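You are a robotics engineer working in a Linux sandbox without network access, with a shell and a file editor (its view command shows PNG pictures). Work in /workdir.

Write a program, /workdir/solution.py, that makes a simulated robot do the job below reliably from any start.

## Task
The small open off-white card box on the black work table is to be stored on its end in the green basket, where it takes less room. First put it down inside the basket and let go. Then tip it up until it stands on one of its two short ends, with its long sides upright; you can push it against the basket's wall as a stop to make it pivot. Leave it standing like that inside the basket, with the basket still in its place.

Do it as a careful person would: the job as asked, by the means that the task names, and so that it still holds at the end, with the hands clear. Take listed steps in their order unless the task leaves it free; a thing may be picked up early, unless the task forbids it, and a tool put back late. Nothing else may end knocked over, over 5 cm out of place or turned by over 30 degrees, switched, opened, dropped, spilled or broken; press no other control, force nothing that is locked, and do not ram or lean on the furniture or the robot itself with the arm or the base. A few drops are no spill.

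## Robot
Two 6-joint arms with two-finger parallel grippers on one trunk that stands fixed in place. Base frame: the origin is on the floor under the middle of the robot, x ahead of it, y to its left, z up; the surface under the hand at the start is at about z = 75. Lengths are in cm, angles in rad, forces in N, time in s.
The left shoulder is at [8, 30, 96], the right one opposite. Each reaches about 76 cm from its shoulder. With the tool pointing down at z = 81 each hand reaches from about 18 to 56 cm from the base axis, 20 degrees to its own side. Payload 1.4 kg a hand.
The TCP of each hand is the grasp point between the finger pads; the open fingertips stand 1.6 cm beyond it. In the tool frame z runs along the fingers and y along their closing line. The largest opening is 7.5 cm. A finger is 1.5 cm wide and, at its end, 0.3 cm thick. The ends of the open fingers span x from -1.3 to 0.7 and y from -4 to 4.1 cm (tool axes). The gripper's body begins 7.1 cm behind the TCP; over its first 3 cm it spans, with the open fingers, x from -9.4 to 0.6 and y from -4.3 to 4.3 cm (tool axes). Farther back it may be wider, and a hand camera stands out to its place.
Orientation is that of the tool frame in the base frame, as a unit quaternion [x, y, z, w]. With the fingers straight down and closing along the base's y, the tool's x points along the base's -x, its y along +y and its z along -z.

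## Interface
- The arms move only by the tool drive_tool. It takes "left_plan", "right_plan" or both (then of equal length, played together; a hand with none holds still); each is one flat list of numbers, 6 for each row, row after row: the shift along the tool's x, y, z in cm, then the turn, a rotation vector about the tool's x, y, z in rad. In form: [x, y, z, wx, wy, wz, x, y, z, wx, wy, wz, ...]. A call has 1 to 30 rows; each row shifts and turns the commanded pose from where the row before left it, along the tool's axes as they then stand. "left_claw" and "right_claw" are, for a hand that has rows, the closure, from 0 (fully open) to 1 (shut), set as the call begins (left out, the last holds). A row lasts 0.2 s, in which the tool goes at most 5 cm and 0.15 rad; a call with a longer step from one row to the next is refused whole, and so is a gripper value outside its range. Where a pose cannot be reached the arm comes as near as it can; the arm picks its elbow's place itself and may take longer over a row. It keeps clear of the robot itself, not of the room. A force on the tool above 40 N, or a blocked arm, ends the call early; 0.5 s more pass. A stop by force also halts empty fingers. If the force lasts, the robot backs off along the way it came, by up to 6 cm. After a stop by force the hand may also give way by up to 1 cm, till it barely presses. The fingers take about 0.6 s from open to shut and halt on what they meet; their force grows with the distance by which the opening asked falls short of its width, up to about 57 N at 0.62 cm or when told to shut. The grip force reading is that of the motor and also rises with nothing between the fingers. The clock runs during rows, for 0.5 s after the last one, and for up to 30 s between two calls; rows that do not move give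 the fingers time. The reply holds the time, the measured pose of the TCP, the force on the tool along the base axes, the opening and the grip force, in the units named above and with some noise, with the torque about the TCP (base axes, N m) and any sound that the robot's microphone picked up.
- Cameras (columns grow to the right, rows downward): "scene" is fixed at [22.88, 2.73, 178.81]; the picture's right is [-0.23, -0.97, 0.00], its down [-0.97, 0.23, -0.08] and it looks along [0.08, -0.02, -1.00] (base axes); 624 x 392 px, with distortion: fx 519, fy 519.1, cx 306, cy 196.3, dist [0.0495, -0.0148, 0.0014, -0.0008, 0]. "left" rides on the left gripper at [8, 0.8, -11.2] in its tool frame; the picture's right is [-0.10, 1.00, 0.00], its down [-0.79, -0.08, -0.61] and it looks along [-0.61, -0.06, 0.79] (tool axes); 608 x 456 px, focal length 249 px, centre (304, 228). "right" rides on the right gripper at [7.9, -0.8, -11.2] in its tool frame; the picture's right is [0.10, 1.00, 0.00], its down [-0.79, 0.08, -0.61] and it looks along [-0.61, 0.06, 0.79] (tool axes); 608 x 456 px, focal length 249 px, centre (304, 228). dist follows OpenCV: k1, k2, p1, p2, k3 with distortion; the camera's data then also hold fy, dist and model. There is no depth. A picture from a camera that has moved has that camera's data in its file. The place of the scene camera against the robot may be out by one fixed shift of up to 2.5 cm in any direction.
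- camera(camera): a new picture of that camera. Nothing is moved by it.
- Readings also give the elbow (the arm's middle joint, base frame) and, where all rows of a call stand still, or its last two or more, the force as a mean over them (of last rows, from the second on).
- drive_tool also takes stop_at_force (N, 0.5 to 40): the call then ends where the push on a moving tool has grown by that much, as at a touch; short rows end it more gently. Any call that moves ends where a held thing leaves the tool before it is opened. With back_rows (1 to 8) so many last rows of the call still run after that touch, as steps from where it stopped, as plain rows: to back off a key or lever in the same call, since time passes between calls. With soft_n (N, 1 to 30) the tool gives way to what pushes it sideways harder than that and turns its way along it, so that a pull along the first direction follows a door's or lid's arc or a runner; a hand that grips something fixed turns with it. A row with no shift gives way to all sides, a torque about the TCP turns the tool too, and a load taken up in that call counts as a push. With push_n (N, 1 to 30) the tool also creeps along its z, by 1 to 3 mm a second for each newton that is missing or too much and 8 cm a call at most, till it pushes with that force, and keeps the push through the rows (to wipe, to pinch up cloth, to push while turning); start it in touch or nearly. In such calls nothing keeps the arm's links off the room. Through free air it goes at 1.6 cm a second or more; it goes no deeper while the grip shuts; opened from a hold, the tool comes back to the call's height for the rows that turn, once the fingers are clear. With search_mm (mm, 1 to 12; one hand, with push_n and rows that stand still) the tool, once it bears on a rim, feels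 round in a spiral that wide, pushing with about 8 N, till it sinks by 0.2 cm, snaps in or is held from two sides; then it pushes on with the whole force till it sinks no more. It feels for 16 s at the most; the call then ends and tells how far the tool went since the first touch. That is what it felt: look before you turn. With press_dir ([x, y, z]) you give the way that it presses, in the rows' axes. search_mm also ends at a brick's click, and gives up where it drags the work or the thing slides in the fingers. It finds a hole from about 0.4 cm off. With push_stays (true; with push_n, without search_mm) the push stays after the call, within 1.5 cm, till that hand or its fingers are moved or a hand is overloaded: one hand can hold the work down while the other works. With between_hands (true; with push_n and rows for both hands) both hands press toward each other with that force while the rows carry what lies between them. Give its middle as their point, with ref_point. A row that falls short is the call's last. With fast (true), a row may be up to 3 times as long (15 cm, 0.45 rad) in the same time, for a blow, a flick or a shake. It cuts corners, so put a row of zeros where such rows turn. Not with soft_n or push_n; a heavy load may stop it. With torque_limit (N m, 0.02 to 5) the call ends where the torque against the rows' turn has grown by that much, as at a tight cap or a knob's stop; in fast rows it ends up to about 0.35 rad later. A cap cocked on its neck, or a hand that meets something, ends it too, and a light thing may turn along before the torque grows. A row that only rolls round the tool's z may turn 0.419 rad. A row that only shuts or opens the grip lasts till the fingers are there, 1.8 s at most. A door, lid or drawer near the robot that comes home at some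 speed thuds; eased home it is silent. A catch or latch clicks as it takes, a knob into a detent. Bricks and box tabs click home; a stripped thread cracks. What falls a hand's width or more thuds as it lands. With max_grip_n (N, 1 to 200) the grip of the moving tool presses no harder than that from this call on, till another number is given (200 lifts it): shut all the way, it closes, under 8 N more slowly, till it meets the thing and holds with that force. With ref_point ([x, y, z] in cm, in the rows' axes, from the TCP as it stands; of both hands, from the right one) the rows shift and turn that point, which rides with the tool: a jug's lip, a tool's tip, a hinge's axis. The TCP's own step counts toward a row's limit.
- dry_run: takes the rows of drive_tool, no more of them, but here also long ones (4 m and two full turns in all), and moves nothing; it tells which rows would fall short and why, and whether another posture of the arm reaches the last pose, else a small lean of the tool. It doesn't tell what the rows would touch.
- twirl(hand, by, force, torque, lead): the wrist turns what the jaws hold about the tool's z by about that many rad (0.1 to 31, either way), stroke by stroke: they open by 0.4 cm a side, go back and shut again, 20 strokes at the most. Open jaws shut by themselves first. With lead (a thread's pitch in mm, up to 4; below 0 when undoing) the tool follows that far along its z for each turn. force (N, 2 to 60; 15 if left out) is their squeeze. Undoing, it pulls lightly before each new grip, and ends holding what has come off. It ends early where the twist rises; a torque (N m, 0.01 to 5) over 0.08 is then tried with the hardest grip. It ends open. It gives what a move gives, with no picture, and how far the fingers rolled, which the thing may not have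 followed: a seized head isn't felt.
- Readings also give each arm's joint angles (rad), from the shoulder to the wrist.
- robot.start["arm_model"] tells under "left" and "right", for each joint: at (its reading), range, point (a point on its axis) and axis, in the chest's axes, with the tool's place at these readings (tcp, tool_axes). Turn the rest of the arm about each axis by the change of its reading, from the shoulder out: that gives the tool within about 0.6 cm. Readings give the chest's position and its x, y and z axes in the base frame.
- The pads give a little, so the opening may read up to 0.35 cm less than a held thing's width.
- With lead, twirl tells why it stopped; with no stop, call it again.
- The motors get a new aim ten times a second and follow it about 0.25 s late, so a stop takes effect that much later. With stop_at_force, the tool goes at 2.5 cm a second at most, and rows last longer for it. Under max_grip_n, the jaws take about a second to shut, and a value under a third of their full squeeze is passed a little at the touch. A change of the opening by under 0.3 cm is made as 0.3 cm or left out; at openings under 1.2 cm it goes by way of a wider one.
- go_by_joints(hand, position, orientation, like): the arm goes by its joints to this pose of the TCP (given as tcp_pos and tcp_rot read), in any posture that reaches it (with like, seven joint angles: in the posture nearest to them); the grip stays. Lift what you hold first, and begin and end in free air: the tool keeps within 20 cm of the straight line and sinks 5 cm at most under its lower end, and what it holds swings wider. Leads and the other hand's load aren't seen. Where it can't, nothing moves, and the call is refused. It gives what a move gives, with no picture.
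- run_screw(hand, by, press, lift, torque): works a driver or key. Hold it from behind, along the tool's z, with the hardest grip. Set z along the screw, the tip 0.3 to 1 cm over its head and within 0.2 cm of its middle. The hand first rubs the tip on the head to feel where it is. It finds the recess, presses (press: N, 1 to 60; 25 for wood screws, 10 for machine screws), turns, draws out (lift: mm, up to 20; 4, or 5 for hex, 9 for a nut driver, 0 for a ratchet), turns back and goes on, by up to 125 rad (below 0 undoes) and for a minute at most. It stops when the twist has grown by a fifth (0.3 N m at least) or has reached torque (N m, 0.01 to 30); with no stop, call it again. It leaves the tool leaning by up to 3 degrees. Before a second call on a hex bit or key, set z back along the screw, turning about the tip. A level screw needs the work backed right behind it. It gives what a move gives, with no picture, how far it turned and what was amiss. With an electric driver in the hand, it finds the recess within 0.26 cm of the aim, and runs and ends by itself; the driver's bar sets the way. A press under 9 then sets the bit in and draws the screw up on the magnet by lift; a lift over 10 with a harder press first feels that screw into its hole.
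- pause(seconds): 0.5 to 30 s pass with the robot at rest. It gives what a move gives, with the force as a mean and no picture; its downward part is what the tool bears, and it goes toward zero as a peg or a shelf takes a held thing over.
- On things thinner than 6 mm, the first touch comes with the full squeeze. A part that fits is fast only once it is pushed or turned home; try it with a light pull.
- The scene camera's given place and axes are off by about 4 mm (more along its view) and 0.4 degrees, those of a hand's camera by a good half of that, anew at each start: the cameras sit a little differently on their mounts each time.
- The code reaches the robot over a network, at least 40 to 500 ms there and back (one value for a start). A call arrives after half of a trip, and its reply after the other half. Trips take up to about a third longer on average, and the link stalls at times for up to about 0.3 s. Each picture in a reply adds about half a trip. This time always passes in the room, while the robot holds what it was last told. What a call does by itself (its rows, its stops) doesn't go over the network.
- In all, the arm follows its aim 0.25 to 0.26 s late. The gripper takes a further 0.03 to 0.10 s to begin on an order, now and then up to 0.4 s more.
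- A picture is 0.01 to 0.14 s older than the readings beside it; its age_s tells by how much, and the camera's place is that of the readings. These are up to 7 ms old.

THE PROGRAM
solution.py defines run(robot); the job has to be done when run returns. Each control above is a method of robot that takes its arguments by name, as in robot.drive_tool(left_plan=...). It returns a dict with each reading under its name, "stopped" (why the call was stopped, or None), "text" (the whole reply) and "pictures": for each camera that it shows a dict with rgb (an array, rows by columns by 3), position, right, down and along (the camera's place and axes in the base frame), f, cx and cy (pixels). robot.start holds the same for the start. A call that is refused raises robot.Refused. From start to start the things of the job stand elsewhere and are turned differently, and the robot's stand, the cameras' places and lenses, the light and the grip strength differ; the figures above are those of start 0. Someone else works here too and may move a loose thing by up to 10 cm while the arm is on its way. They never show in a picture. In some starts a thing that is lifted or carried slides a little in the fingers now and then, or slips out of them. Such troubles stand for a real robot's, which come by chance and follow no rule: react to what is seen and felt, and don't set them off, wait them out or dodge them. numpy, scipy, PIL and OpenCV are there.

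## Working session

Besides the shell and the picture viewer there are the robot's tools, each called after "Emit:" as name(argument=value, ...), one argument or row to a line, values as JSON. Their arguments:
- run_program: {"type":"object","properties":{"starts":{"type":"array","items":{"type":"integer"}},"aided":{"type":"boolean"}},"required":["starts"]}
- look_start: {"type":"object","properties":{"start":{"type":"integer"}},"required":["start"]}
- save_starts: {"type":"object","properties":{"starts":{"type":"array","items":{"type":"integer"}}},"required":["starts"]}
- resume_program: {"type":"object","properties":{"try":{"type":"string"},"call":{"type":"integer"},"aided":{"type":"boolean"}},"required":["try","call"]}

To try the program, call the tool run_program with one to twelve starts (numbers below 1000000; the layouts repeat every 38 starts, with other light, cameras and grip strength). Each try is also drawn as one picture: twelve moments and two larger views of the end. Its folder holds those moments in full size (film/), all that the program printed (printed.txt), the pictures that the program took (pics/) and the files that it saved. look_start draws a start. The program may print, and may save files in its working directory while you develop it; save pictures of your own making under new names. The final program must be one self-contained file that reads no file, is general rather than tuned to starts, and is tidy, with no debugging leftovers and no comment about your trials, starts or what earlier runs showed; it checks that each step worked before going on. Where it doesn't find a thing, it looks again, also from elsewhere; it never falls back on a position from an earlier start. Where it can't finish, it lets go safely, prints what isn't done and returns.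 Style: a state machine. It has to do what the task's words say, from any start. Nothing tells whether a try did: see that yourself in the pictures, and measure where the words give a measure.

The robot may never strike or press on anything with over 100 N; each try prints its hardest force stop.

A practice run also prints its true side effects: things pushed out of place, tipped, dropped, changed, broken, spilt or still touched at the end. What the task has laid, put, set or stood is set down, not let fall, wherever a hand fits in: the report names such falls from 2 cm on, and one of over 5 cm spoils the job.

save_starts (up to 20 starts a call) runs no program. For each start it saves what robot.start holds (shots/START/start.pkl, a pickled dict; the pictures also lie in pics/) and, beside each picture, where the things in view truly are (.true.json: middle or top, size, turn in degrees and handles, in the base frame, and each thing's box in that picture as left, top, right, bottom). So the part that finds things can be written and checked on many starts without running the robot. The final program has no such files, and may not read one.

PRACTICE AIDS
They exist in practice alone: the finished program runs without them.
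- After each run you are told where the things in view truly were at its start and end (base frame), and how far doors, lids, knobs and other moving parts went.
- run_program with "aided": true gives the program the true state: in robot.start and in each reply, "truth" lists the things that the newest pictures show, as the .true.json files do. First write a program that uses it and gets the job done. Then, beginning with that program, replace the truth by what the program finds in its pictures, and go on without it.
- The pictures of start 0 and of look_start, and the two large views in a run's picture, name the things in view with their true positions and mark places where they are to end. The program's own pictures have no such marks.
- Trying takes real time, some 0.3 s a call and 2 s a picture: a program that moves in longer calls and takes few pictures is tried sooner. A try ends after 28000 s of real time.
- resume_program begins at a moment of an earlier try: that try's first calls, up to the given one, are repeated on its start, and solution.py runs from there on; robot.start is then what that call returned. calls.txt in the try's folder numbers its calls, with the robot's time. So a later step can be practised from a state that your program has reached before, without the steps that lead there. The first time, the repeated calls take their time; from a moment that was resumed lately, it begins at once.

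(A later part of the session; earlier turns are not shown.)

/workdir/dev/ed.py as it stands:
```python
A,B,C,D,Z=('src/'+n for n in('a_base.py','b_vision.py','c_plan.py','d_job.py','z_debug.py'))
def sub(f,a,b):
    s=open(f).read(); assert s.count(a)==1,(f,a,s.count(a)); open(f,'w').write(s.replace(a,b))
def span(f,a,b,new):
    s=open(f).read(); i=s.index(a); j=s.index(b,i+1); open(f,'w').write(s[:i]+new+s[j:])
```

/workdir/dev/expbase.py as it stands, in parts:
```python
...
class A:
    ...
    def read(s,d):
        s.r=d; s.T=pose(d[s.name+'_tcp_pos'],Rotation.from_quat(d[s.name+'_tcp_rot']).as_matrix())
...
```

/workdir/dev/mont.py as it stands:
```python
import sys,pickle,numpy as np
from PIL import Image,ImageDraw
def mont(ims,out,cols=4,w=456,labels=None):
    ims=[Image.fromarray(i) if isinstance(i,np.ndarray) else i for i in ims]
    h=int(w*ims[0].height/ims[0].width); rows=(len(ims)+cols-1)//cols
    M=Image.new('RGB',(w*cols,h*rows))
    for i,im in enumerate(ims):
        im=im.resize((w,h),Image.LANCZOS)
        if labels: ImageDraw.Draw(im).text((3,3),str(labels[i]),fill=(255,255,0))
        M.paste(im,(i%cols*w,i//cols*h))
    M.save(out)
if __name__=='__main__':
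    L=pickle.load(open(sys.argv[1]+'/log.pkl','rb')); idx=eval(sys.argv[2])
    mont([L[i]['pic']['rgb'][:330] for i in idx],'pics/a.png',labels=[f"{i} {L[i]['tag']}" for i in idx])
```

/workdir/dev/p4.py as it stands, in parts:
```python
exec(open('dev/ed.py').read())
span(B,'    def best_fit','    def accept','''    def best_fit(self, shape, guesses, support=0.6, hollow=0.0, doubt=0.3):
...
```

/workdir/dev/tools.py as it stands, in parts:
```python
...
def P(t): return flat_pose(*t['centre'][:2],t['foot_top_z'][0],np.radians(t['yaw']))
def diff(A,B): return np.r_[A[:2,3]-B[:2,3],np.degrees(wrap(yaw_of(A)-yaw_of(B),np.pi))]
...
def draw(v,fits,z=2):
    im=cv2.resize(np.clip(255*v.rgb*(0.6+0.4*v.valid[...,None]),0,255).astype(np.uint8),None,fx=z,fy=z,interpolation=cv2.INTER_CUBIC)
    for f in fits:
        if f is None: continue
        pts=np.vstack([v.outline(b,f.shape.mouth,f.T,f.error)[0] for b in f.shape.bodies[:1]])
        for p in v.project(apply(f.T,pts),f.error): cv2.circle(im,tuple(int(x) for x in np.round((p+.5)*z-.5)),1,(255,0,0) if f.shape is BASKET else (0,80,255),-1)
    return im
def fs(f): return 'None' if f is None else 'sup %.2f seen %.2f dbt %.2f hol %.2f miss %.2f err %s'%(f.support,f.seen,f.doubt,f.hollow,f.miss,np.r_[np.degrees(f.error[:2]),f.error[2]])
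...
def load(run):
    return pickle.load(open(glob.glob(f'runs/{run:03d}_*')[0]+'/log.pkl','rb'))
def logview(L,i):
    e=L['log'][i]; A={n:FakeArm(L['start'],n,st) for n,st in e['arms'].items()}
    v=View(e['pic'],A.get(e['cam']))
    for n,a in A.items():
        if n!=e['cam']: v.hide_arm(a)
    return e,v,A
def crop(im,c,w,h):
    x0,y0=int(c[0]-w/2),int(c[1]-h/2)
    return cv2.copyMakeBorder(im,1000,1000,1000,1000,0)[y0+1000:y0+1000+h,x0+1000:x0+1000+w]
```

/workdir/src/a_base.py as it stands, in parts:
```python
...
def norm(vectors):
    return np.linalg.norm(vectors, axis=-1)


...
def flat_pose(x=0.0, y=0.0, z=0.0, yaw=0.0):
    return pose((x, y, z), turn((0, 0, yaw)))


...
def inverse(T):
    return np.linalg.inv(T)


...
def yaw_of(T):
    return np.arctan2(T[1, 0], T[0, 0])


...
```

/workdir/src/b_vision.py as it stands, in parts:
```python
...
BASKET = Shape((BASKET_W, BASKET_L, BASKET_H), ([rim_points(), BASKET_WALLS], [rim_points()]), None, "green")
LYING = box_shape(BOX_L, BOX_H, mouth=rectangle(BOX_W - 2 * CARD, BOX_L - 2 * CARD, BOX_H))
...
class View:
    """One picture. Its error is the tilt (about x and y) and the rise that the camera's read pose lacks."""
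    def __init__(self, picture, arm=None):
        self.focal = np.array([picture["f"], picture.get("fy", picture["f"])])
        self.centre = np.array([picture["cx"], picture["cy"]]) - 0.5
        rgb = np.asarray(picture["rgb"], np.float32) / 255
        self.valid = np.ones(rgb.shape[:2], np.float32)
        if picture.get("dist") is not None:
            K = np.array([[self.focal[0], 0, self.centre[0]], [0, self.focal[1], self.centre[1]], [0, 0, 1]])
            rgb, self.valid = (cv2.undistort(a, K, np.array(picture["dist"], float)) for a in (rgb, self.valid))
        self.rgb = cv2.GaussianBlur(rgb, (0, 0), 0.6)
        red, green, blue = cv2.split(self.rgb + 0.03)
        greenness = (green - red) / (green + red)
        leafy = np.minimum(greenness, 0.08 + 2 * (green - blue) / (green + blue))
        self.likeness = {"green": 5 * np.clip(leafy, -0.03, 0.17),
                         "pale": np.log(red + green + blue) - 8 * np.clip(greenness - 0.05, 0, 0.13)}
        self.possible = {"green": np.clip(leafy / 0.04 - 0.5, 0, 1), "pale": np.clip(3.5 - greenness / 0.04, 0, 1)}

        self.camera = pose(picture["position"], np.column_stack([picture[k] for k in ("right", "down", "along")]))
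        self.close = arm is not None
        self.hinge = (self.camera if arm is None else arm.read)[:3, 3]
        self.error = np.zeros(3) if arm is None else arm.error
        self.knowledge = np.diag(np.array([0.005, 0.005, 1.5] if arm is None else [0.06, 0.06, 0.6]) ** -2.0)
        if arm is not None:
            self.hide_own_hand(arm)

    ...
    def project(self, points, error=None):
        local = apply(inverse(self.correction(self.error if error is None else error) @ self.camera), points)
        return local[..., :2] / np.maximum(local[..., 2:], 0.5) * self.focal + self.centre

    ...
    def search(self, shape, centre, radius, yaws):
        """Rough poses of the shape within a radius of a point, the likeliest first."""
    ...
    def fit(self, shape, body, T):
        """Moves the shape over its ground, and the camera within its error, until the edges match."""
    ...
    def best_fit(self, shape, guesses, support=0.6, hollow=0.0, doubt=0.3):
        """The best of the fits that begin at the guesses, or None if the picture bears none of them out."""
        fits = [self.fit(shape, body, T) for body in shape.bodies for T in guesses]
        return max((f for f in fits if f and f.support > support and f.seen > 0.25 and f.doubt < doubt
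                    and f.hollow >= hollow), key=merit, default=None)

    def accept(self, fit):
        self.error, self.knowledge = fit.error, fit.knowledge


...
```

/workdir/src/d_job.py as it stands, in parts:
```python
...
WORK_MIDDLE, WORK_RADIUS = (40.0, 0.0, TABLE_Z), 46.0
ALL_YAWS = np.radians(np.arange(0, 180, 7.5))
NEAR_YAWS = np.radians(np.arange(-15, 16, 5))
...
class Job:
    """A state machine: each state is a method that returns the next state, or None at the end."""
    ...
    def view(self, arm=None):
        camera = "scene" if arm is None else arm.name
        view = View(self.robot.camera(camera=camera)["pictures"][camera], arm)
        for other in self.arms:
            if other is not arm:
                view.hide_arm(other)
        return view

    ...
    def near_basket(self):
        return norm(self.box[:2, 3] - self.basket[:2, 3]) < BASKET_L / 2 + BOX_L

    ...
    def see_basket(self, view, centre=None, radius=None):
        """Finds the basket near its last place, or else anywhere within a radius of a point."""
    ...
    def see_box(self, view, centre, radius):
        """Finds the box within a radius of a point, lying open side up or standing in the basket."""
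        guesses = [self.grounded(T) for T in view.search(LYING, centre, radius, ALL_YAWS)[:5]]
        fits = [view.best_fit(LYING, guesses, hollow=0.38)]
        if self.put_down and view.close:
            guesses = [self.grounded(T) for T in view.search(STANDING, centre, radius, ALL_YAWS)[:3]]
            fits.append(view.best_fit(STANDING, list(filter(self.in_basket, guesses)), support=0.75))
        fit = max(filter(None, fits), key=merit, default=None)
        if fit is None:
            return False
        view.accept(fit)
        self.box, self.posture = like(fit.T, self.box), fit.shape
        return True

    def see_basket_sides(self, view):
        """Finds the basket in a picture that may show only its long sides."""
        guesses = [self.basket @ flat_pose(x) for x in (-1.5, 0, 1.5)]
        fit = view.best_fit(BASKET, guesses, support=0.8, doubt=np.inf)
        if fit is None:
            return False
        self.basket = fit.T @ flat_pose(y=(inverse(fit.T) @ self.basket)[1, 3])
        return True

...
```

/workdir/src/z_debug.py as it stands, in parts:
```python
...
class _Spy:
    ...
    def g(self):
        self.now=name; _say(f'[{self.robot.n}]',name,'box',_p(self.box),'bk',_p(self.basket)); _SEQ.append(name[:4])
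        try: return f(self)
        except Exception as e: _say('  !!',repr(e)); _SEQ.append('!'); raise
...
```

View /tmp/a.png

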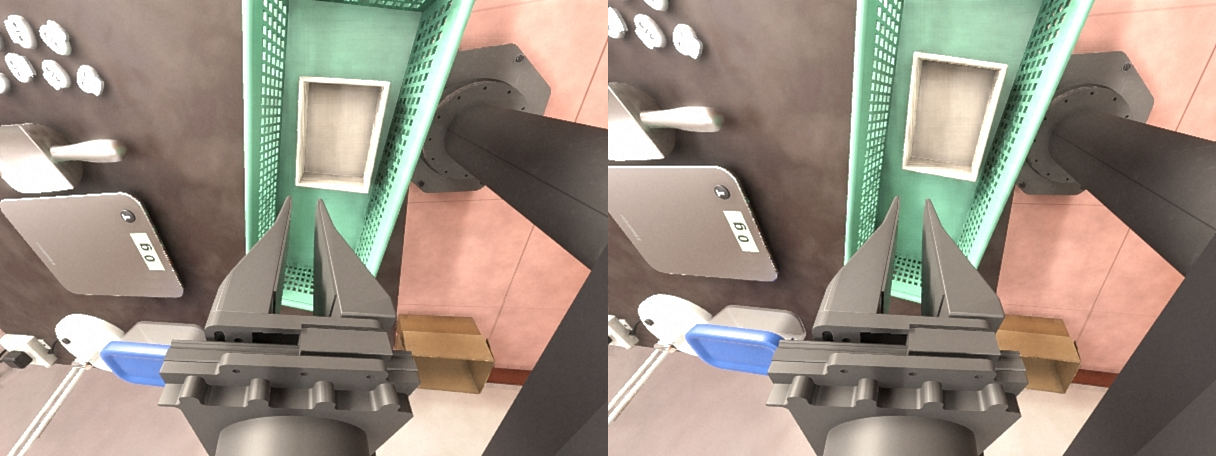

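```bash
cd /workdir; cat > dev/q1.py <<'E'
from tools import *
L=pickle.load(open('runs/022_start122/log.pkl','rb'))
ims=[]
K=flat_pose(39.1,-12,75,np.radians(167)); B=flat_pose(37.7,-15.5,75.4,np.radians(170))
for i in (4,6,12):
    e,v,A=logview(L,i)
    G=v.search(LYING,B[:3,3],12,ALL_YAWS)[:5]
    F=[v.fit(LYING,b,flat_pose(*g[:2,3],75.4,yaw_of(g))) for g in G for b in LYING.bodies]
    for f in F: print(i,'box',f and diff(f.T,B),fs(f))
    f=max(filter(None,F),key=merit); v.accept(f)
    FF=[v.fit(BASKET,b,K@flat_pose(x)) for x in (-1.5,0,1.5) for b in BASKET.bodies]
    for k in FF: print(i,'bk',k and diff(k.T,K),fs(k))
    k=max(filter(None,FF),key=merit)
    ims.append(draw(v,[f,k],2)[:640,350:1100])
mont(ims,'/tmp/a.png',cols=3,w=640)
E
python3 dev/q1.py
```

```text
4 box [-0.27  0.5  -1.85] sup 1.00 seen 1.00 dbt 0.03 hol 0.40 miss 0.13 err [-0.85  0.18  0.21]
4 box [-0.28  0.34 -1.85] sup 1.00 seen 1.00 dbt 0.03 hol 0.40 miss 0.15 err [-1.51  0.19  0.14]
4 box [-1.29  1.39 87.29] sup 0.52 seen 1.00 dbt 0.06 hol 0.35 miss 0.82 err [ 1.94 -1.68 -1.59]
4 box [-1.28  1.41 87.12] sup 0.49 seen 1.00 dbt 0.06 hol 0.37 miss 0.85 err [ 2.07 -1.76 -1.59]
4 box [ 1.01  1.27 88.32] sup 0.50 seen 1.00 dbt 0.05 hol 0.09 miss 0.73 err [ 0.13 -0.31 -0.16]
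4 box [ 1.01  1.29 88.3 ] sup 0.51 seen 1.00 dbt 0.05 hol 0.07 miss 0.74 err [ 0.18 -0.29 -0.13]
4 box [-0.27  0.5  -1.85] sup 1.00 seen 1.00 dbt 0.03 hol 0.40 miss 0.13 err [-0.85  0.18  0.21]
4 box [-0.28  0.34 -1.85] sup 1.00 seen 1.00 dbt 0.03 hol 0.40 miss 0.15 err [-1.52  0.18  0.14]
4 box [-0.27  0.5  -1.85] sup 1.00 seen 1.00 dbt 0.03 hol 0.40 miss 0.13 err [-0.85  0.18  0.21]
4 box [-0.28  0.34 -1.85] sup 1.00 seen 1.00 dbt 0.03 hol 0.40 miss 0.15 err [-1.52  0.19  0.14]
4 bk [ 0.42 -0.12  8.71] sup 0.19 seen 0.37 dbt 2.24 hol 0.00 miss 1.20 err [-0.87  0.27  0.21]
4 bk [ 0.42 -0.12  8.71] sup 0.19 seen 0.37 dbt 2.24 hol 0.00 miss 1.20 err [-0.87  0.27  0.21]
4 bk [-0.4  -0.37 -2.23] sup 0.66 seen 0.38 dbt 0.57 hol 0.00 miss 0.60 err [-0.93  0.25  0.2 ]
4 bk [-0.4  -0.37 -2.23] sup 0.66 seen 0.38 dbt 0.57 hol 0.00 miss 0.60 err [-0.93  0.25  0.2 ]
4 bk [-0.4  -0.37 -2.23] sup 0.66 seen 0.38 dbt 0.57 hol 0.00 miss 0.60 err [-0.93  0.25  0.2 ]
4 bk [-0.4  -0.37 -2.23] sup 0.66 seen 0.38 dbt 0.57 hol 0.00 miss 0.60 err [-0.93  0.25  0.2 ]
6 box [-0.33  0.44 -1.8 ] sup 1.00 seen 1.00 dbt 0.02 hol 0.32 miss 0.13 err [-1.17  0.07  0.2 ]
6 box [-0.33  0.44 -1.8 ] sup 1.00 seen 1.00 dbt 0.02 hol 0.32 miss 0.13 err [-1.17  0.07  0.2 ]
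6 box [ 0.96  1.23 88.25] sup 0.59 seen 1.00 dbt 0.05 hol 0.10 miss 0.68 err [ 0.28 -0.29 -0.32]
6 box [ 0.92  1.13 88.09] sup 0.54 seen 1.00 dbt 0.05 hol 0.11 miss 0.72 err [-0.27 -0.07 -0.35]
6 box [-1.3   1.58 87.75] sup 0.52 seen 1.00 dbt 0.05 hol 0.36 miss 0.78 err [ 2.68 -1.89 -1.51]
6 box [-1.29  1.57 87.73] sup 0.53 seen 1.00 dbt 0.05 hol 0.35 miss 0.79 err [ 2.59 -1.97 -1.51]
6 box [-0.33  0.44 -1.79] sup 1.00 seen 1.00 dbt 0.02 hol 0.32 miss 0.13 err [-1.15  0.07  0.2 ]
6 box [-0.33  0.44 -1.79] sup 1.00 seen 1.00 dbt 0.02 hol 0.32 miss 0.13 err [-1.15  0.07  0.2 ]
6 box [-0.33  0.44 -1.8 ] sup 1.00 seen 1.00 dbt 0.02 hol 0.32 miss 0.13 err [-1.16  0.08  0.2 ]
6 box [-0.33  0.44 -1.8 ] sup 1.00 seen 1.00 dbt 0.02 hol 0.32 miss 0.13 err [-1.16  0.08  0.2 ]
6 bk [0.64 0.49 8.37] sup 0.15 seen 0.38 dbt 0.24 hol 0.00 miss 1.18 err [-1.13 -0.1   0.21]
6 bk [0.64 0.49 8.37] sup 0.15 seen 0.38 dbt 0.24 hol 0.00 miss 1.18 err [-1.13 -0.1   0.21]
6 bk [-0.13  0.69 -2.18] sup 0.68 seen 0.39 dbt 0.18 hol 0.00 miss 0.56 err [-1.12 -0.1   0.22]
6 bk [-0.13  0.69 -2.18] sup 0.68 seen 0.39 dbt 0.18 hol 0.00 miss 0.56 err [-1.12 -0.1   0.22]
6 bk [-0.13  0.69 -2.18] sup 0.68 seen 0.39 dbt 0.18 hol 0.00 miss 0.56 err [-1.13 -0.09  0.22]
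6 bk [-0.13  0.69 -2.18] sup 0.68 seen 0.39 dbt 0.18 hol 0.00 miss 0.56 err [-1.13 -0.09  0.22]
12 box [-0.38  0.46 -1.8 ] sup 1.00 seen 1.00 dbt 0.02 hol 0.33 miss 0.13 err [-1.27  0.35  0.19]
12 box [-0.38  0.46 -1.8 ] sup 1.00 seen 1.00 dbt 0.02 hol 0.33 miss 0.13 err [-1.27  0.35  0.19]
12 box [ 0.93  1.28 88.28] sup 0.59 seen 1.00 dbt 0.05 hol 0.10 miss 0.66 err [ 0.25 -0.11 -0.28]
12 box [ 0.91  1.12 88.03] sup 0.56 seen 1.00 dbt 0.04 hol 0.09 miss 0.74 err [-0.39  0.06 -0.41]
12 box [-1.25  1.7  87.23] sup 0.59 seen 1.00 dbt 0.05 hol 0.43 miss 0.74 err [ 3.37 -2.27 -1.57]
12 box [-1.23  1.68 87.19] sup 0.58 seen 1.00 dbt 0.06 hol 0.43 miss 0.76 err [ 3.15 -2.39 -1.56]
12 box [-0.38  0.46 -1.8 ] sup 1.00 seen 1.00 dbt 0.02 hol 0.34 miss 0.13 err [-1.27  0.35  0.19]
12 box [-0.38  0.46 -1.8 ] sup 1.00 seen 1.00 dbt 0.02 hol 0.34 miss 0.13 err [-1.27  0.35  0.19]
12 box [-0.38  0.46 -1.8 ] sup 1.00 seen 1.00 dbt 0.02 hol 0.34 miss 0.13 err [-1.27  0.35  0.2 ]
12 box [-0.38  0.46 -1.8 ] sup 1.00 seen 1.00 dbt 0.02 hol 0.34 miss 0.13 err [-1.27  0.35  0.2 ]
12 bk [0.54 0.36 8.21] sup 0.24 seen 0.38 dbt 0.24 hol 0.00 miss 1.14 err [-1.41  0.39  0.19]
12 bk [0.54 0.36 8.21] sup 0.24 seen 0.38 dbt 0.24 hol 0.00 miss 1.14 err [-1.41  0.39  0.19]
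12 bk [-0.2   0.67 -2.2 ] sup 0.72 seen 0.38 dbt 0.18 hol 0.00 miss 0.52 err [-1.25  0.21  0.21]
12 bk [-0.2   0.67 -2.2 ] sup 0.72 seen 0.38 dbt 0.18 hol 0.00 miss 0.52 err [-1.25  0.21  0.21]
12 bk [-0.2   0.68 -2.2 ] sup 0.72 seen 0.38 dbt 0.18 hol 0.00 miss 0.51 err [-1.25  0.21  0.21]
12 bk [-0.2   0.68 -2.2 ] sup 0.72 seen 0.38 dbt 0.18 hol 0.00 miss 0.51 err [-1.25  0.21  0.21]
```

View /tmp/a.png

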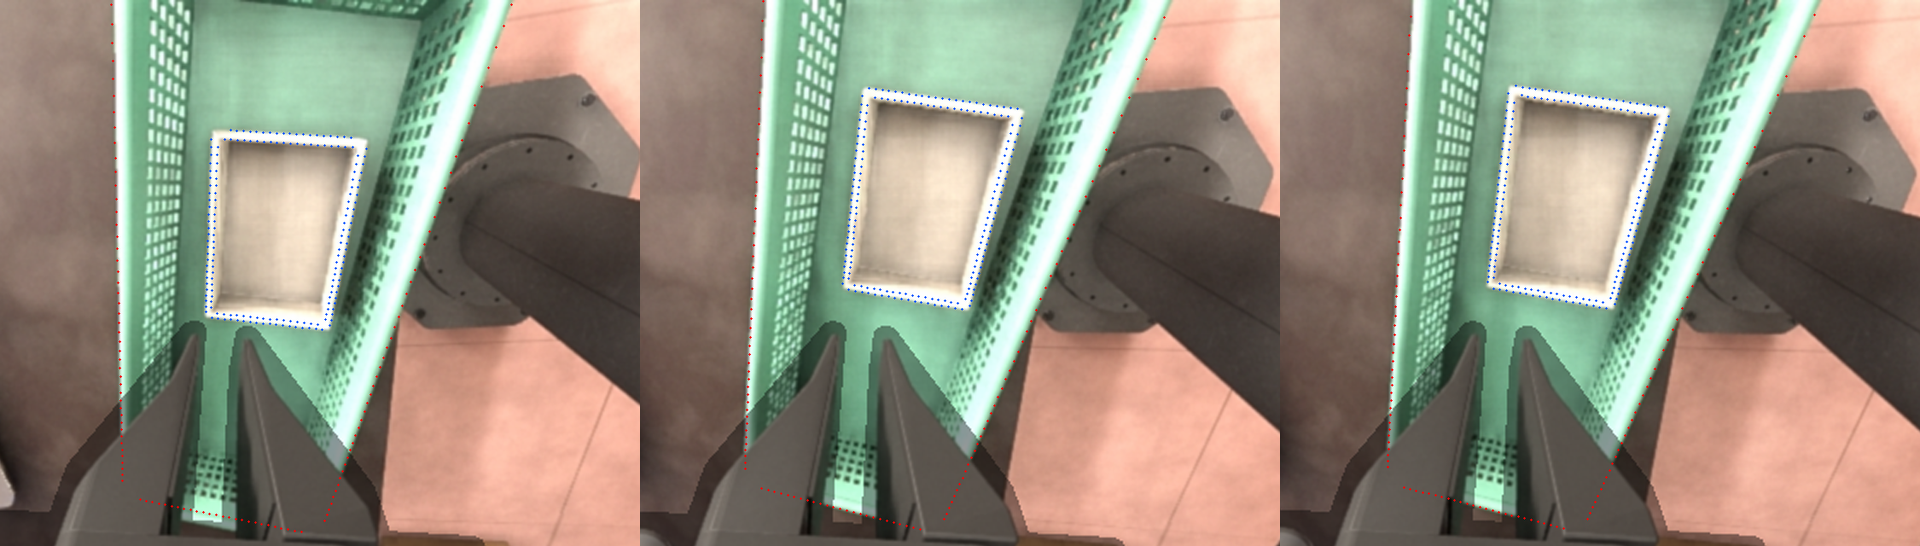

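```bash
cd /workdir; cat > dev/replay.py <<'E'
from tools import *
from multiprocessing import Pool
REC=[]
_bf=View.best_fit
def bf(self,shape,guesses,**kw):
    fits=[self.fit(shape,b,T) for b in shape.bodies for T in guesses]
    raw=max((f for f in fits if f and f.seen>.25),key=merit,default=None)
    it=iter(fits); old=self.fit; self.fit=lambda *a: next(it)
    f=_bf(self,shape,guesses,**kw); del self.fit
    REC.append(('bk' if shape is BASKET else 'ly' if shape is LYING else 'st',raw,f))
    return f
View.best_fit=bf
def spoil(rgb,gain,seed=0):
    if gain==1: return rgb
    return np.clip(rgb.astype(np.float32)*gain,0,255).astype(np.uint8)
def one(a):
    d,gain=a
    L=pickle.load(open(d+'/log.pkl','rb')); out=[]
    for i,e in enumerate(L['log'][:12]):
        e['pic']=dict(e['pic'],rgb=spoil(e['pic']['rgb'],gain))
        e,v,A=logview(L,i)
        j=Job.__new__(Job); j.box,j.basket,j.put_down,j.posture=e['box'],e['basket'],e['put_down'],None
        st=e['state']; REC.clear()
        if st=='survey': j.see_basket(v,WORK_MIDDLE,WORK_RADIUS) and j.see_box(v,WORK_MIDDLE,WORK_RADIUS)
        elif st=='carry':
            if e['cam']!='scene': j.see_basket(v)
        elif st in('approach','pinch'):
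            if j.near_basket(): j.see_basket(v); REC[:]=[('bk?',)+r[1:] for r in REC]
            j.see_box(v,j.box[:3,3],12)
        elif st=='go_over_box':
            pl=inverse(j.basket)@j.box
            if j.see_box(v,j.box[:3,3],12): j.basket=j.box@inverse(pl); j.see_basket_sides(v)
        elif st in('aim_at_rim','check'): j.see_box(v,j.box[:3,3],12)
        for k,raw,f in REC:
            tr=e['truth'].get('green' if k[:2]=='bk' else 'small'); dv=None
            if tr and f: dv=diff(f.T,P(tr))
            out.append((d[5:],i,st,k,raw and tuple(raw[4:]),f is not None,dv))
    return out
if __name__=='__main__':
    gain=float(sys.argv[1]); first=int(sys.argv[2]) if len(sys.argv)>2 else 19
    ds=[d for d in sorted(glob.glob('runs/*_start*')) if int(d[5:8])>=first and os.path.exists(d+'/log.pkl')]
    cv2.setNumThreads(1)
    with Pool(2) as p: R=sum(p.map(one,[(d,gain) for d in ds]),[])
    pickle.dump(R,open(f'/tmp/replay_{gain}.pkl','wb'))
    for key in sorted({r[2:4] for r in R}):
        S=[r for r in R if r[2:4]==key]; V=np.array([r[4] for r in S if r[4]] or [[np.nan]*5])
        q=lambda c,ps: ' '.join('%.2f'%x for x in np.percentile(V[:,c],ps))
        wanted=not(key[1]=='st')^(key[0]=='check')
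        bad=[f'{r[0]}:{r[1]}' for r in S if r[5]!=wanted]
        D=np.array([np.r_[norm(r[6][:2]),abs(r[6][2])] for r in S if r[6] is not None] or [[0,0]]).max(0)
        print(f'{key[0]:11s} {key[1]:3s} n{len(S):3d} sup {q(0,(0,10,50,100))} hol {q(3,(0,10,50,100))} miss {q(4,(0,50,100))} dev {D} | {len(bad)}',*bad[:5])
E
time python3 dev/replay.py 1; python3 dev/replay.py 1.35;  python3 dev/replay.py 0.55
```

```text
aim_at_rim  ly  n 53 sup 0.96 0.99 1.00 1.00 hol 0.44 0.52 0.70 1.00 miss 0.12 0.16 0.33 dev [2.91 4.45] | 0
aim_at_rim  st  n 53 sup 0.21 0.31 0.72 0.87 hol 0.00 0.00 0.00 0.00 miss 0.37 0.55 1.15 dev [ 2.63 89.85] | 11 019_start1:7 019_start10:6 019_start10:7 019_start12:6 019_start12:7
approach    bk? n  7 sup 0.95 0.96 0.99 1.00 hol 0.00 0.00 0.00 0.00 miss 0.11 0.16 0.18 dev [0.38 2.99] | 4 019_start1:1 020_start52:1 022_start118:3 022_start128:1
approach    ly  n 57 sup 0.95 0.98 1.00 1.00 hol 0.72 0.77 0.96 1.00 miss 0.10 0.15 0.37 dev [1.22 4.3 ] | 0
approach    st  n  3 sup 0.56 0.56 0.56 0.56 hol 0.00 0.00 0.00 0.00 miss 0.68 0.68 0.68 dev [0 0] | 0
carry       bk  n 42 sup 0.77 0.82 0.97 1.00 hol 0.00 0.00 0.00 0.00 miss 0.09 0.21 0.55 dev [2.89 3.19] | 1 019_start3:6
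check       ly  n 35 sup 0.14 0.58 0.62 0.75 hol 0.00 0.00 0.00 0.22 miss 0.43 0.60 1.17 dev [0 0] | 0
check       st  n 35 sup 0.97 1.00 1.00 1.00 hol 0.00 0.00 0.00 0.00 miss 0.10 0.13 0.22 dev [3.07 4.31] | 0
go_over_box bk  n 24 sup 0.66 0.97 1.00 1.00 hol 0.00 0.00 0.00 0.00 miss 0.06 0.12 0.61 dev [0.71 3.72] | 2 022_start122:4 022_start122:8
go_over_box ly  n 26 sup 0.99 1.00 1.00 1.00 hol 0.23 0.42 0.66 0.89 miss 0.10 0.15 0.24 dev [0.85 4.54] | 2 022_start122:6 022_start122:10
go_over_box st  n 26 sup 0.26 0.53 0.65 0.90 hol 0.00 0.00 0.00 0.00 miss 0.41 0.59 1.08 dev [ 0.55 86.92] | 3 021_start67:4 022_start119:4 022_start128:4
pinch       bk? n 10 sup 0.93 0.94 0.99 1.00 hol 0.00 0.00 0.00 0.00 miss 0.10 0.21 0.22 dev [0.48 3.03] | 4 020_start52:2 020_start52:3 022_start118:4 022_start128:2
pinch       ly  n 77 sup 0.10 0.40 0.98 1.00 hol 0.00 0.02 0.81 1.00 miss 0.08 0.20 1.19 dev [ 8.49 87.5 ] | 21 019_start1:3 019_start10:3 019_start12:3 019_start25:6 019_start3:5
pinch       st  n  3 sup 0.26 0.27 0.34 0.42 hol 0.00 0.00 0.00 0.00 miss 0.98 1.01 1.05 dev [0 0] | 0
survey      bk  n 51 sup 0.77 1.00 1.00 1.00 hol 0.00 0.00 0.00 0.00 miss 0.07 0.13 0.51 dev [1.19 0.74] | 0
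survey      ly  n 51 sup 0.42 0.95 1.00 1.00 hol 0.25 0.57 0.83 1.00 miss 0.11 0.35 1.01 dev [1.38 0.82] | 1 020_start47:6
aim_at_rim  ly  n 53 sup 0.98 0.99 1.00 1.00 hol 0.01 0.10 0.40 0.89 miss 0.11 0.16 0.35 dev [ 3.46 85.83] | 24 019_start10:6 019_start10:7 019_start32:10 020_start42:6 020_start42:7
aim_at_rim  st  n 53 sup 0.24 0.35 0.74 0.88 hol 0.00 0.00 0.00 0.00 miss 0.37 0.52 1.13 dev [ 2.73 89.98] | 13 019_start1:7 019_start1:8 019_start10:6 019_start12:6 019_start12:7
approach    bk? n  7 sup 0.87 0.89 0.95 0.97 hol 0.00 0.00 0.00 0.00 miss 0.22 0.27 0.38 dev [0.62 3.25] | 4 019_start1:1 020_start52:1 022_start118:3 022_start128:1
approach    ly  n 57 sup 0.88 0.98 1.00 1.00 hol 0.31 0.66 0.81 1.00 miss 0.10 0.17 0.40 dev [1.2  4.12] | 1 019_start10:1
approach    st  n  3 sup 0.57 0.57 0.57 0.57 hol 0.00 0.00 0.00 0.00 miss 0.68 0.68 0.68 dev [0 0] | 0
carry       bk  n 42 sup 0.75 0.83 0.94 1.00 hol 0.00 0.00 0.00 0.00 miss 0.12 0.27 0.49 dev [2.17 3.17] | 1 019_start3:6
check       ly  n 35 sup 0.19 0.55 0.62 0.75 hol 0.00 0.00 0.00 0.32 miss 0.41 0.62 1.17 dev [0 0] | 0
check       st  n 35 sup 0.95 0.98 1.00 1.00 hol 0.00 0.00 0.00 0.00 miss 0.10 0.15 0.45 dev [3.09 4.24] | 0
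go_over_box bk  n 10 sup 0.80 0.81 1.00 1.00 hol 0.00 0.00 0.00 0.00 miss 0.08 0.16 0.47 dev [0.82 2.6 ] | 1 022_start128:4
go_over_box ly  n 26 sup 0.99 1.00 1.00 1.00 hol 0.00 0.04 0.30 0.73 miss 0.10 0.16 0.25 dev [0.83 2.57] | 16 021_start46:7 021_start47:4 021_start47:5 021_start62:4 021_start64:6
go_over_box st  n 26 sup 0.57 0.60 0.67 0.92 hol 0.00 0.00 0.00 0.00 miss 0.41 0.56 0.73 dev [ 0.54 86.82] | 3 021_start67:4 022_start119:4 022_start128:4
pinch       bk? n 10 sup 0.81 0.85 0.94 0.99 hol 0.00 0.00 0.00 0.00 miss 0.17 0.31 0.48 dev [0.71 3.32] | 4 020_start52:2 020_start52:3 022_start118:4 022_start128:2
pinch       ly  n 77 sup 0.20 0.43 0.98 1.00 hol 0.00 0.03 0.76 1.00 miss 0.09 0.23 1.13 dev [ 8.18 87.41] | 23 019_start1:3 019_start10:3 019_start12:3 019_start25:6 019_start3:5
pinch       st  n  3 sup 0.37 0.38 0.41 0.46 hol 0.00 0.00 0.00 0.00 miss 0.91 0.92 0.94 dev [0 0] | 0
survey      bk  n 51 sup 0.47 0.65 0.99 1.00 hol 0.00 0.00 0.00 0.00 miss 0.09 0.27 0.86 dev [1.19 0.97] | 6 020_start49:0 022_start122:0 022_start122:5 022_start122:7 022_start122:9
survey      ly  n 45 sup 0.71 0.97 1.00 1.00 hol 0.03 0.45 0.65 1.00 miss 0.12 0.39 0.81 dev [1.53 0.86] | 2 020_start43:0 020_start47:6
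aim_at_rim  ly  n 53 sup 0.96 0.99 1.00 1.00 hol 0.32 0.45 0.66 0.96 miss 0.12 0.16 0.32 dev [2.94 4.45] | 1 022_start114:7
aim_at_rim  st  n 53 sup 0.15 0.26 0.66 0.88 hol 0.00 0.00 0.00 0.00 miss 0.43 0.54 1.20 dev [ 2.63 89.73] | 9 019_start10:6 019_start12:6 019_start12:7 019_start32:6 020_start43:6
approach    bk? n  7 sup 0.95 0.96 0.99 1.00 hol 0.00 0.00 0.00 0.00 miss 0.11 0.18 0.18 dev [0.39 2.97] | 4 019_start1:1 020_start52:1 022_start118:3 022_start128:1
approach    ly  n 57 sup 0.95 0.96 1.00 1.00 hol 0.60 0.73 0.90 1.00 miss 0.11 0.18 0.37 dev [1.21 4.28] | 0
approach    st  n  3 sup 0.56 0.56 0.56 0.56 hol 0.00 0.00 0.00 0.00 miss 0.67 0.67 0.67 dev [0 0] | 0
carry       bk  n 42 sup 0.60 0.82 0.94 1.00 hol 0.00 0.00 0.00 0.00 miss 0.10 0.24 0.68 dev [1.97 3.22] | 2 019_start3:6 020_start43:4
check       ly  n 35 sup 0.11 0.57 0.62 0.75 hol 0.00 0.00 0.00 0.22 miss 0.43 0.60 1.19 dev [0 0] | 0
check       st  n 35 sup 0.97 1.00 1.00 1.00 hol 0.00 0.00 0.00 0.00 miss 0.10 0.13 0.22 dev [3.07 4.32] | 0
go_over_box bk  n 23 sup 0.66 0.97 1.00 1.00 hol 0.00 0.00 0.00 0.00 miss 0.07 0.12 0.61 dev [0.72 3.73] | 2 022_start122:4 022_start122:8
go_over_box ly  n 26 sup 0.99 1.00 1.00 1.00 hol 0.22 0.39 0.61 0.82 miss 0.10 0.15 0.24 dev [0.87 4.53] | 3 022_start114:6 022_start122:6 022_start122:10
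go_over_box st  n 26 sup 0.14 0.22 0.66 0.88 hol 0.00 0.00 0.00 0.00 miss 0.42 0.56 1.22 dev [ 0.55 86.92] | 3 021_start67:4 022_start119:4 022_start128:4
pinch       bk? n 10 sup 0.86 0.90 0.96 1.00 hol 0.00 0.00 0.00 0.00 miss 0.10 0.21 0.32 dev [0.49 3.06] | 4 020_start52:2 020_start52:3 022_start118:4 022_start128:2
pinch       ly  n 77 sup 0.28 0.45 0.97 1.00 hol 0.00 0.02 0.77 1.00 miss 0.08 0.26 1.00 dev [1.19 4.1 ] | 22 019_start1:3 019_start10:3 019_start12:3 019_start25:6 019_start3:5
pinch       st  n  3 sup 0.40 0.40 0.41 0.42 hol 0.00 0.00 0.00 0.00 miss 0.94 0.97 0.99 dev [0 0] | 0
survey      bk  n 51 sup 0.56 1.00 1.00 1.00 hol 0.00 0.00 0.00 0.00 miss 0.07 0.13 0.72 dev [1.2  0.74] | 5 022_start122:0 022_start122:5 022_start122:7 022_start122:9 022_start122:11
survey      ly  n 46 sup 0.29 1.00 1.00 1.00 hol 0.22 0.62 0.83 1.00 miss 0.11 0.32 1.05 dev [1.38 0.86] | 1 020_start47:6
real	1m54.714s
user	3m31.300s
sys	0m9.205s
```

```bash
cd /workdir; cat > dev/q2.py <<'E'
from tools import *
ims=[]
for d,i,g in (('022_start122',0,1),('020_start49',0,1.35),('020_start47',6,1),('020_start43',0,1.35)):
    L=pickle.load(open(f'runs/{d}/log.pkl','rb'))
    e=L['log'][i]; e['pic']=dict(e['pic'],rgb=np.clip(e['pic']['rgb']*float(g),0,255).astype(np.uint8))
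    e,v,A=logview(L,i)
    G=v.search(BASKET,WORK_MIDDLE,WORK_RADIUS,ALL_YAWS)[:4]
    k=max(filter(None,[v.fit(BASKET,b,T) for b in BASKET.bodies for T in G]),key=merit); print(d,fs(k))
    c=v.project(k.T[:3,3])
    ims.append(crop(draw(v,[k],3),c*3,700,560))
mont(ims,'/tmp/a.png',cols=2,w=700)
E
python3 dev/q2.py; grep -n "pic 6" -B6 -A6 runs/020_start47/trace.txt
```

```text
022_start122 sup 0.79 seen 1.00 dbt 0.10 hol 0.00 miss 0.48 err [ 0.03  0.   -0.19]
020_start49 sup 0.65 seen 1.00 dbt 0.08 hol 0.00 miss 0.55 err [-0. -0.  0.]
020_start47 sup 1.00 seen 1.00 dbt 0.09 hol 0.00 miss 0.11 err [ 0.01  0.   -0.31]
020_start43 sup 0.74 seen 1.00 dbt 0.12 hol 0.00 miss 0.52 err [ 0.01  0.01 -0.18]
43-    fit lying None
44-    fit standing None
45-  !! Setback('the box is not where it was')
46-[25] recover box (36.8 -11.1 75.4 y49) bk (40.9 -17.1 75.0 y51)
47-[25] survey box (36.8 -11.1 75.4 y49) bk (40.9 -17.1 75.0 y51)
48-    l 33 at [ 23.65  46.5  100.91] lag [ 0.11  0.15 -0.09] op 1.46
49:  pic 6 scene TRUE box [36.7, -9.3, 77.1] -130.0 t0 bk [41.5, -15.1, 78.0] -129.0 t0
50-    fit basket (41.0 -15.4 75.0 y51) sup 1.00 seen 1.00 dbt 0.09 hol 0.00 miss 0.11 err [ 0.01  0.   -0.31]
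51-    fit lying None
52-[28] scan box (36.8 -11.1 75.4 y49) bk (41.0 -15.4 75.0 y51)
53-    r 20 at [ 38.56 -10.32  94.21] lag [ 0.04 -0.22  0.21] op 7.5
54-  pic 7 right TRUE box [36.7, -9.3, 77.1] -130.0 t0 bk [41.5, -15.1, 78.0] -129.0 t0
55-    fit basket (41.9 -15.5 75.0 y55) sup 0.98 seen 0.85 dbt 0.03 hol 0.00 miss 0.30 err [ 1.62 -2.24 -0.1 ]
```

View /tmp/a.png

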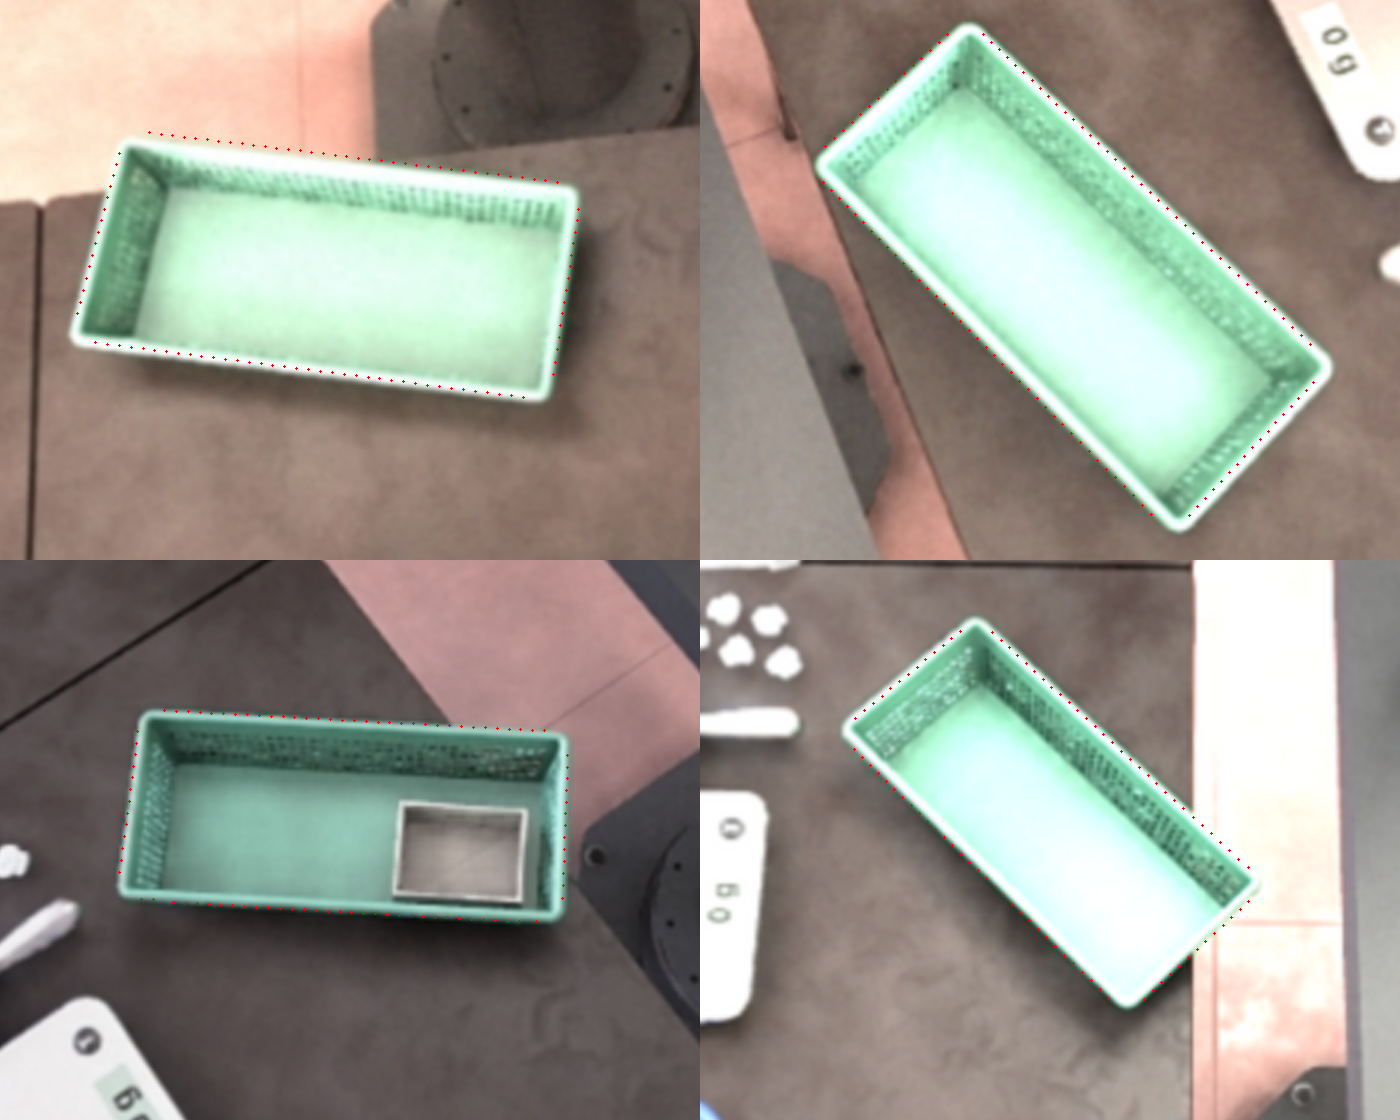

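```bash
cd /workdir; python3 - <<'E'
exec(open('dev/ed.py').read())
sub(B,'''        self.possible = {"green": np.clip(leafy / 0.04 - 0.5, 0, 1), "pale": np.clip(3.5 - greenness / 0.04, 0, 1)}
''','''        tinted = np.clip(leafy / 0.04 - 0.5, 0, 1)
        glare = np.clip((green - 0.85) / 0.1, 0, 1) * cv2.dilate(tinted, np.ones((13, 13), np.uint8))
        self.possible = {"green": np.maximum(tinted, glare), "pale": np.clip(3.5 - greenness / 0.04, 0, 1)}
''')
sub(D,'''        fits = [view.best_fit(LYING, guesses, hollow=0.38)]
''','''        fits = [view.best_fit(LYING, guesses, support=0.8) if view.close else view.best_fit(LYING, guesses, hollow=0.38)]
''')
sub(D,'support=0.75))','support=0.85))')
sub(D,'view.best_fit(BASKET, guesses, support=0.8, doubt=np.inf)','view.best_fit(BASKET, guesses, support=0.6, doubt=np.inf)')
E
sed -i "s/        st=e\['state'\]; REC.clear()/        st=e['state']; REC.clear()\n        if st=='pinch' and any(a.held is not None for a in A.values()): continue/" dev/replay.py
python3 dev/replay.py 1; python3 dev/replay.py 1.35
```

```text
aim_at_rim  ly  n 53 sup 0.96 0.99 1.00 1.00 hol 0.44 0.52 0.70 1.00 miss 0.12 0.16 0.33 dev [2.91 4.45] | 0
aim_at_rim  st  n 53 sup 0.21 0.31 0.72 0.87 hol 0.00 0.00 0.00 0.00 miss 0.37 0.55 1.15 dev [ 0.77 86.14] | 2 019_start10:6 020_start52:6
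approach    bk? n  7 sup 0.95 0.96 0.99 1.00 hol 0.00 0.00 0.00 0.00 miss 0.11 0.13 0.15 dev [0.43 2.91] | 4 019_start1:1 020_start52:1 022_start118:3 022_start128:1
approach    ly  n 57 sup 0.95 0.98 1.00 1.00 hol 0.72 0.77 0.96 1.00 miss 0.10 0.15 0.42 dev [1.22 4.3 ] | 0
approach    st  n  3 sup 0.38 0.40 0.47 0.56 hol 0.00 0.00 0.00 0.00 miss 0.68 0.83 0.97 dev [0 0] | 0
carry       bk  n 42 sup 0.77 0.82 0.98 1.00 hol 0.00 0.00 0.00 0.00 miss 0.10 0.20 0.56 dev [2.89 3.12] | 1 019_start3:6
check       ly  n 35 sup 0.14 0.58 0.62 0.75 hol 0.00 0.00 0.00 0.22 miss 0.43 0.60 1.17 dev [0 0] | 0
check       st  n 35 sup 0.97 1.00 1.00 1.00 hol 0.00 0.00 0.00 0.00 miss 0.10 0.13 0.22 dev [3.07 4.31] | 0
go_over_box bk  n 26 sup 0.97 0.99 1.00 1.00 hol 0.00 0.00 0.00 0.00 miss 0.06 0.12 0.20 dev [0.74 3.72] | 0
go_over_box ly  n 26 sup 0.99 1.00 1.00 1.00 hol 0.23 0.42 0.66 0.89 miss 0.10 0.15 0.24 dev [0.85 4.54] | 0
go_over_box st  n 26 sup 0.26 0.53 0.65 0.90 hol 0.00 0.00 0.00 0.00 miss 0.41 0.59 1.08 dev [0 0] | 1 022_start128:4
pinch       bk? n  6 sup 0.95 0.96 0.98 1.00 hol 0.00 0.00 0.00 0.00 miss 0.11 0.16 0.21 dev [0.5  2.97] | 3 020_start52:2 022_start118:4 022_start128:2
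pinch       ly  n 55 sup 0.85 0.96 0.99 1.00 hol 0.56 0.73 0.94 1.00 miss 0.08 0.18 0.55 dev [1.19 4.05] | 0
pinch       st  n  3 sup 0.44 0.44 0.44 0.44 hol 0.00 0.00 0.00 0.00 miss 0.97 0.97 0.97 dev [0 0] | 0
survey      bk  n 51 sup 1.00 1.00 1.00 1.00 hol 0.00 0.00 0.00 0.00 miss 0.07 0.13 0.35 dev [1.19 0.74] | 0
survey      ly  n 51 sup 0.42 0.95 1.00 1.00 hol 0.25 0.59 0.83 1.00 miss 0.11 0.35 1.01 dev [1.38 0.82] | 1 020_start47:6
aim_at_rim  ly  n 53 sup 0.98 0.99 1.00 1.00 hol 0.01 0.10 0.40 0.89 miss 0.11 0.16 0.35 dev [2.9  4.46] | 0
aim_at_rim  st  n 53 sup 0.24 0.35 0.74 0.88 hol 0.00 0.00 0.00 0.00 miss 0.37 0.52 1.13 dev [ 2.62 89.58] | 4 019_start1:7 019_start10:6 019_start32:6 020_start52:6
approach    bk? n  7 sup 0.91 0.92 0.95 1.00 hol 0.00 0.00 0.00 0.00 miss 0.14 0.15 0.33 dev [0.7  3.32] | 4 019_start1:1 020_start52:1 022_start118:3 022_start128:1
approach    ly  n 57 sup 0.88 0.98 1.00 1.00 hol 0.31 0.66 0.81 1.00 miss 0.10 0.17 0.41 dev [1.2  4.12] | 0
approach    st  n  3 sup 0.56 0.57 0.58 0.61 hol 0.00 0.00 0.00 0.00 miss 0.69 0.72 0.74 dev [0 0] | 0
carry       bk  n 42 sup 0.75 0.84 0.97 1.00 hol 0.00 0.00 0.00 0.00 miss 0.07 0.23 0.45 dev [1.94 3.04] | 1 019_start3:6
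check       ly  n 35 sup 0.19 0.55 0.62 0.75 hol 0.00 0.00 0.00 0.32 miss 0.41 0.62 1.17 dev [0 0] | 0
check       st  n 35 sup 0.95 0.98 1.00 1.00 hol 0.00 0.00 0.00 0.00 miss 0.10 0.15 0.45 dev [3.09 4.24] | 0
go_over_box bk  n 26 sup 0.87 0.97 1.00 1.00 hol 0.00 0.00 0.00 0.00 miss 0.06 0.13 0.46 dev [0.96 3.68] | 0
go_over_box ly  n 26 sup 0.99 1.00 1.00 1.00 hol 0.00 0.04 0.30 0.73 miss 0.10 0.16 0.25 dev [0.83 4.5 ] | 0
go_over_box st  n 26 sup 0.57 0.60 0.67 0.92 hol 0.00 0.00 0.00 0.00 miss 0.41 0.56 0.73 dev [0 0] | 1 022_start128:4
pinch       bk? n  6 sup 0.94 0.95 0.97 1.00 hol 0.00 0.00 0.00 0.00 miss 0.13 0.20 0.28 dev [0.54 2.91] | 3 020_start52:2 022_start118:4 022_start128:2
pinch       ly  n 55 sup 0.81 0.94 0.99 1.00 hol 0.25 0.57 0.79 1.00 miss 0.09 0.20 0.53 dev [1.16 4.01] | 0
pinch       st  n  3 sup 0.46 0.46 0.46 0.46 hol 0.00 0.00 0.00 0.00 miss 0.93 0.93 0.93 dev [0 0] | 0
survey      bk  n 51 sup 0.79 0.91 1.00 1.00 hol 0.00 0.00 0.00 0.00 miss 0.07 0.14 0.39 dev [0.99 0.82] | 0
survey      ly  n 51 sup 0.62 0.97 1.00 1.00 hol 0.03 0.28 0.60 1.00 miss 0.13 0.33 0.75 dev [1.27 0.84] | 8 020_start43:0 020_start47:6 020_start49:0 022_start122:0 022_start122:5
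```

```bash
cd /workdir; cat > dev/q3.py <<'E'
from tools import *
R=pickle.load(open('/tmp/replay_1.0.pkl','rb'))
ims=[];lab=[]
for r in R:
    if r[2]=='carry' and (not r[5] or r[4][0]<0.88):
        L=pickle.load(open(f'runs/{r[0]}/log.pkl','rb')); e,v,A=logview(L,r[1]); S=e['basket']
        G=[S]+v.search(BASKET,S[:3,3],6,yaw_of(S)+NEAR_YAWS)[:2]
        F=[v.fit(BASKET,b,g) for g in G for b in BASKET.bodies]
        f=max(filter(None,F),key=merit,default=None); print(r[0],r[1],fs(f),diff(f.T,S))
        ims.append(draw(v,[f],2)); lab.append(r[0])
mont(ims,'/tmp/a.png',cols=3,w=640,labels=lab)
E
python3 dev/q3.py
```

```text
Traceback (most recent call last):
  File "/workdir/dev/q3.py", line 9, in <module>
    f=max(filter(None,F),key=merit,default=None); print(r[0],r[1],fs(f),diff(f.T,S))
                                                                             ^^^
AttributeError: 'NoneType' object has no attribute 'T'
```

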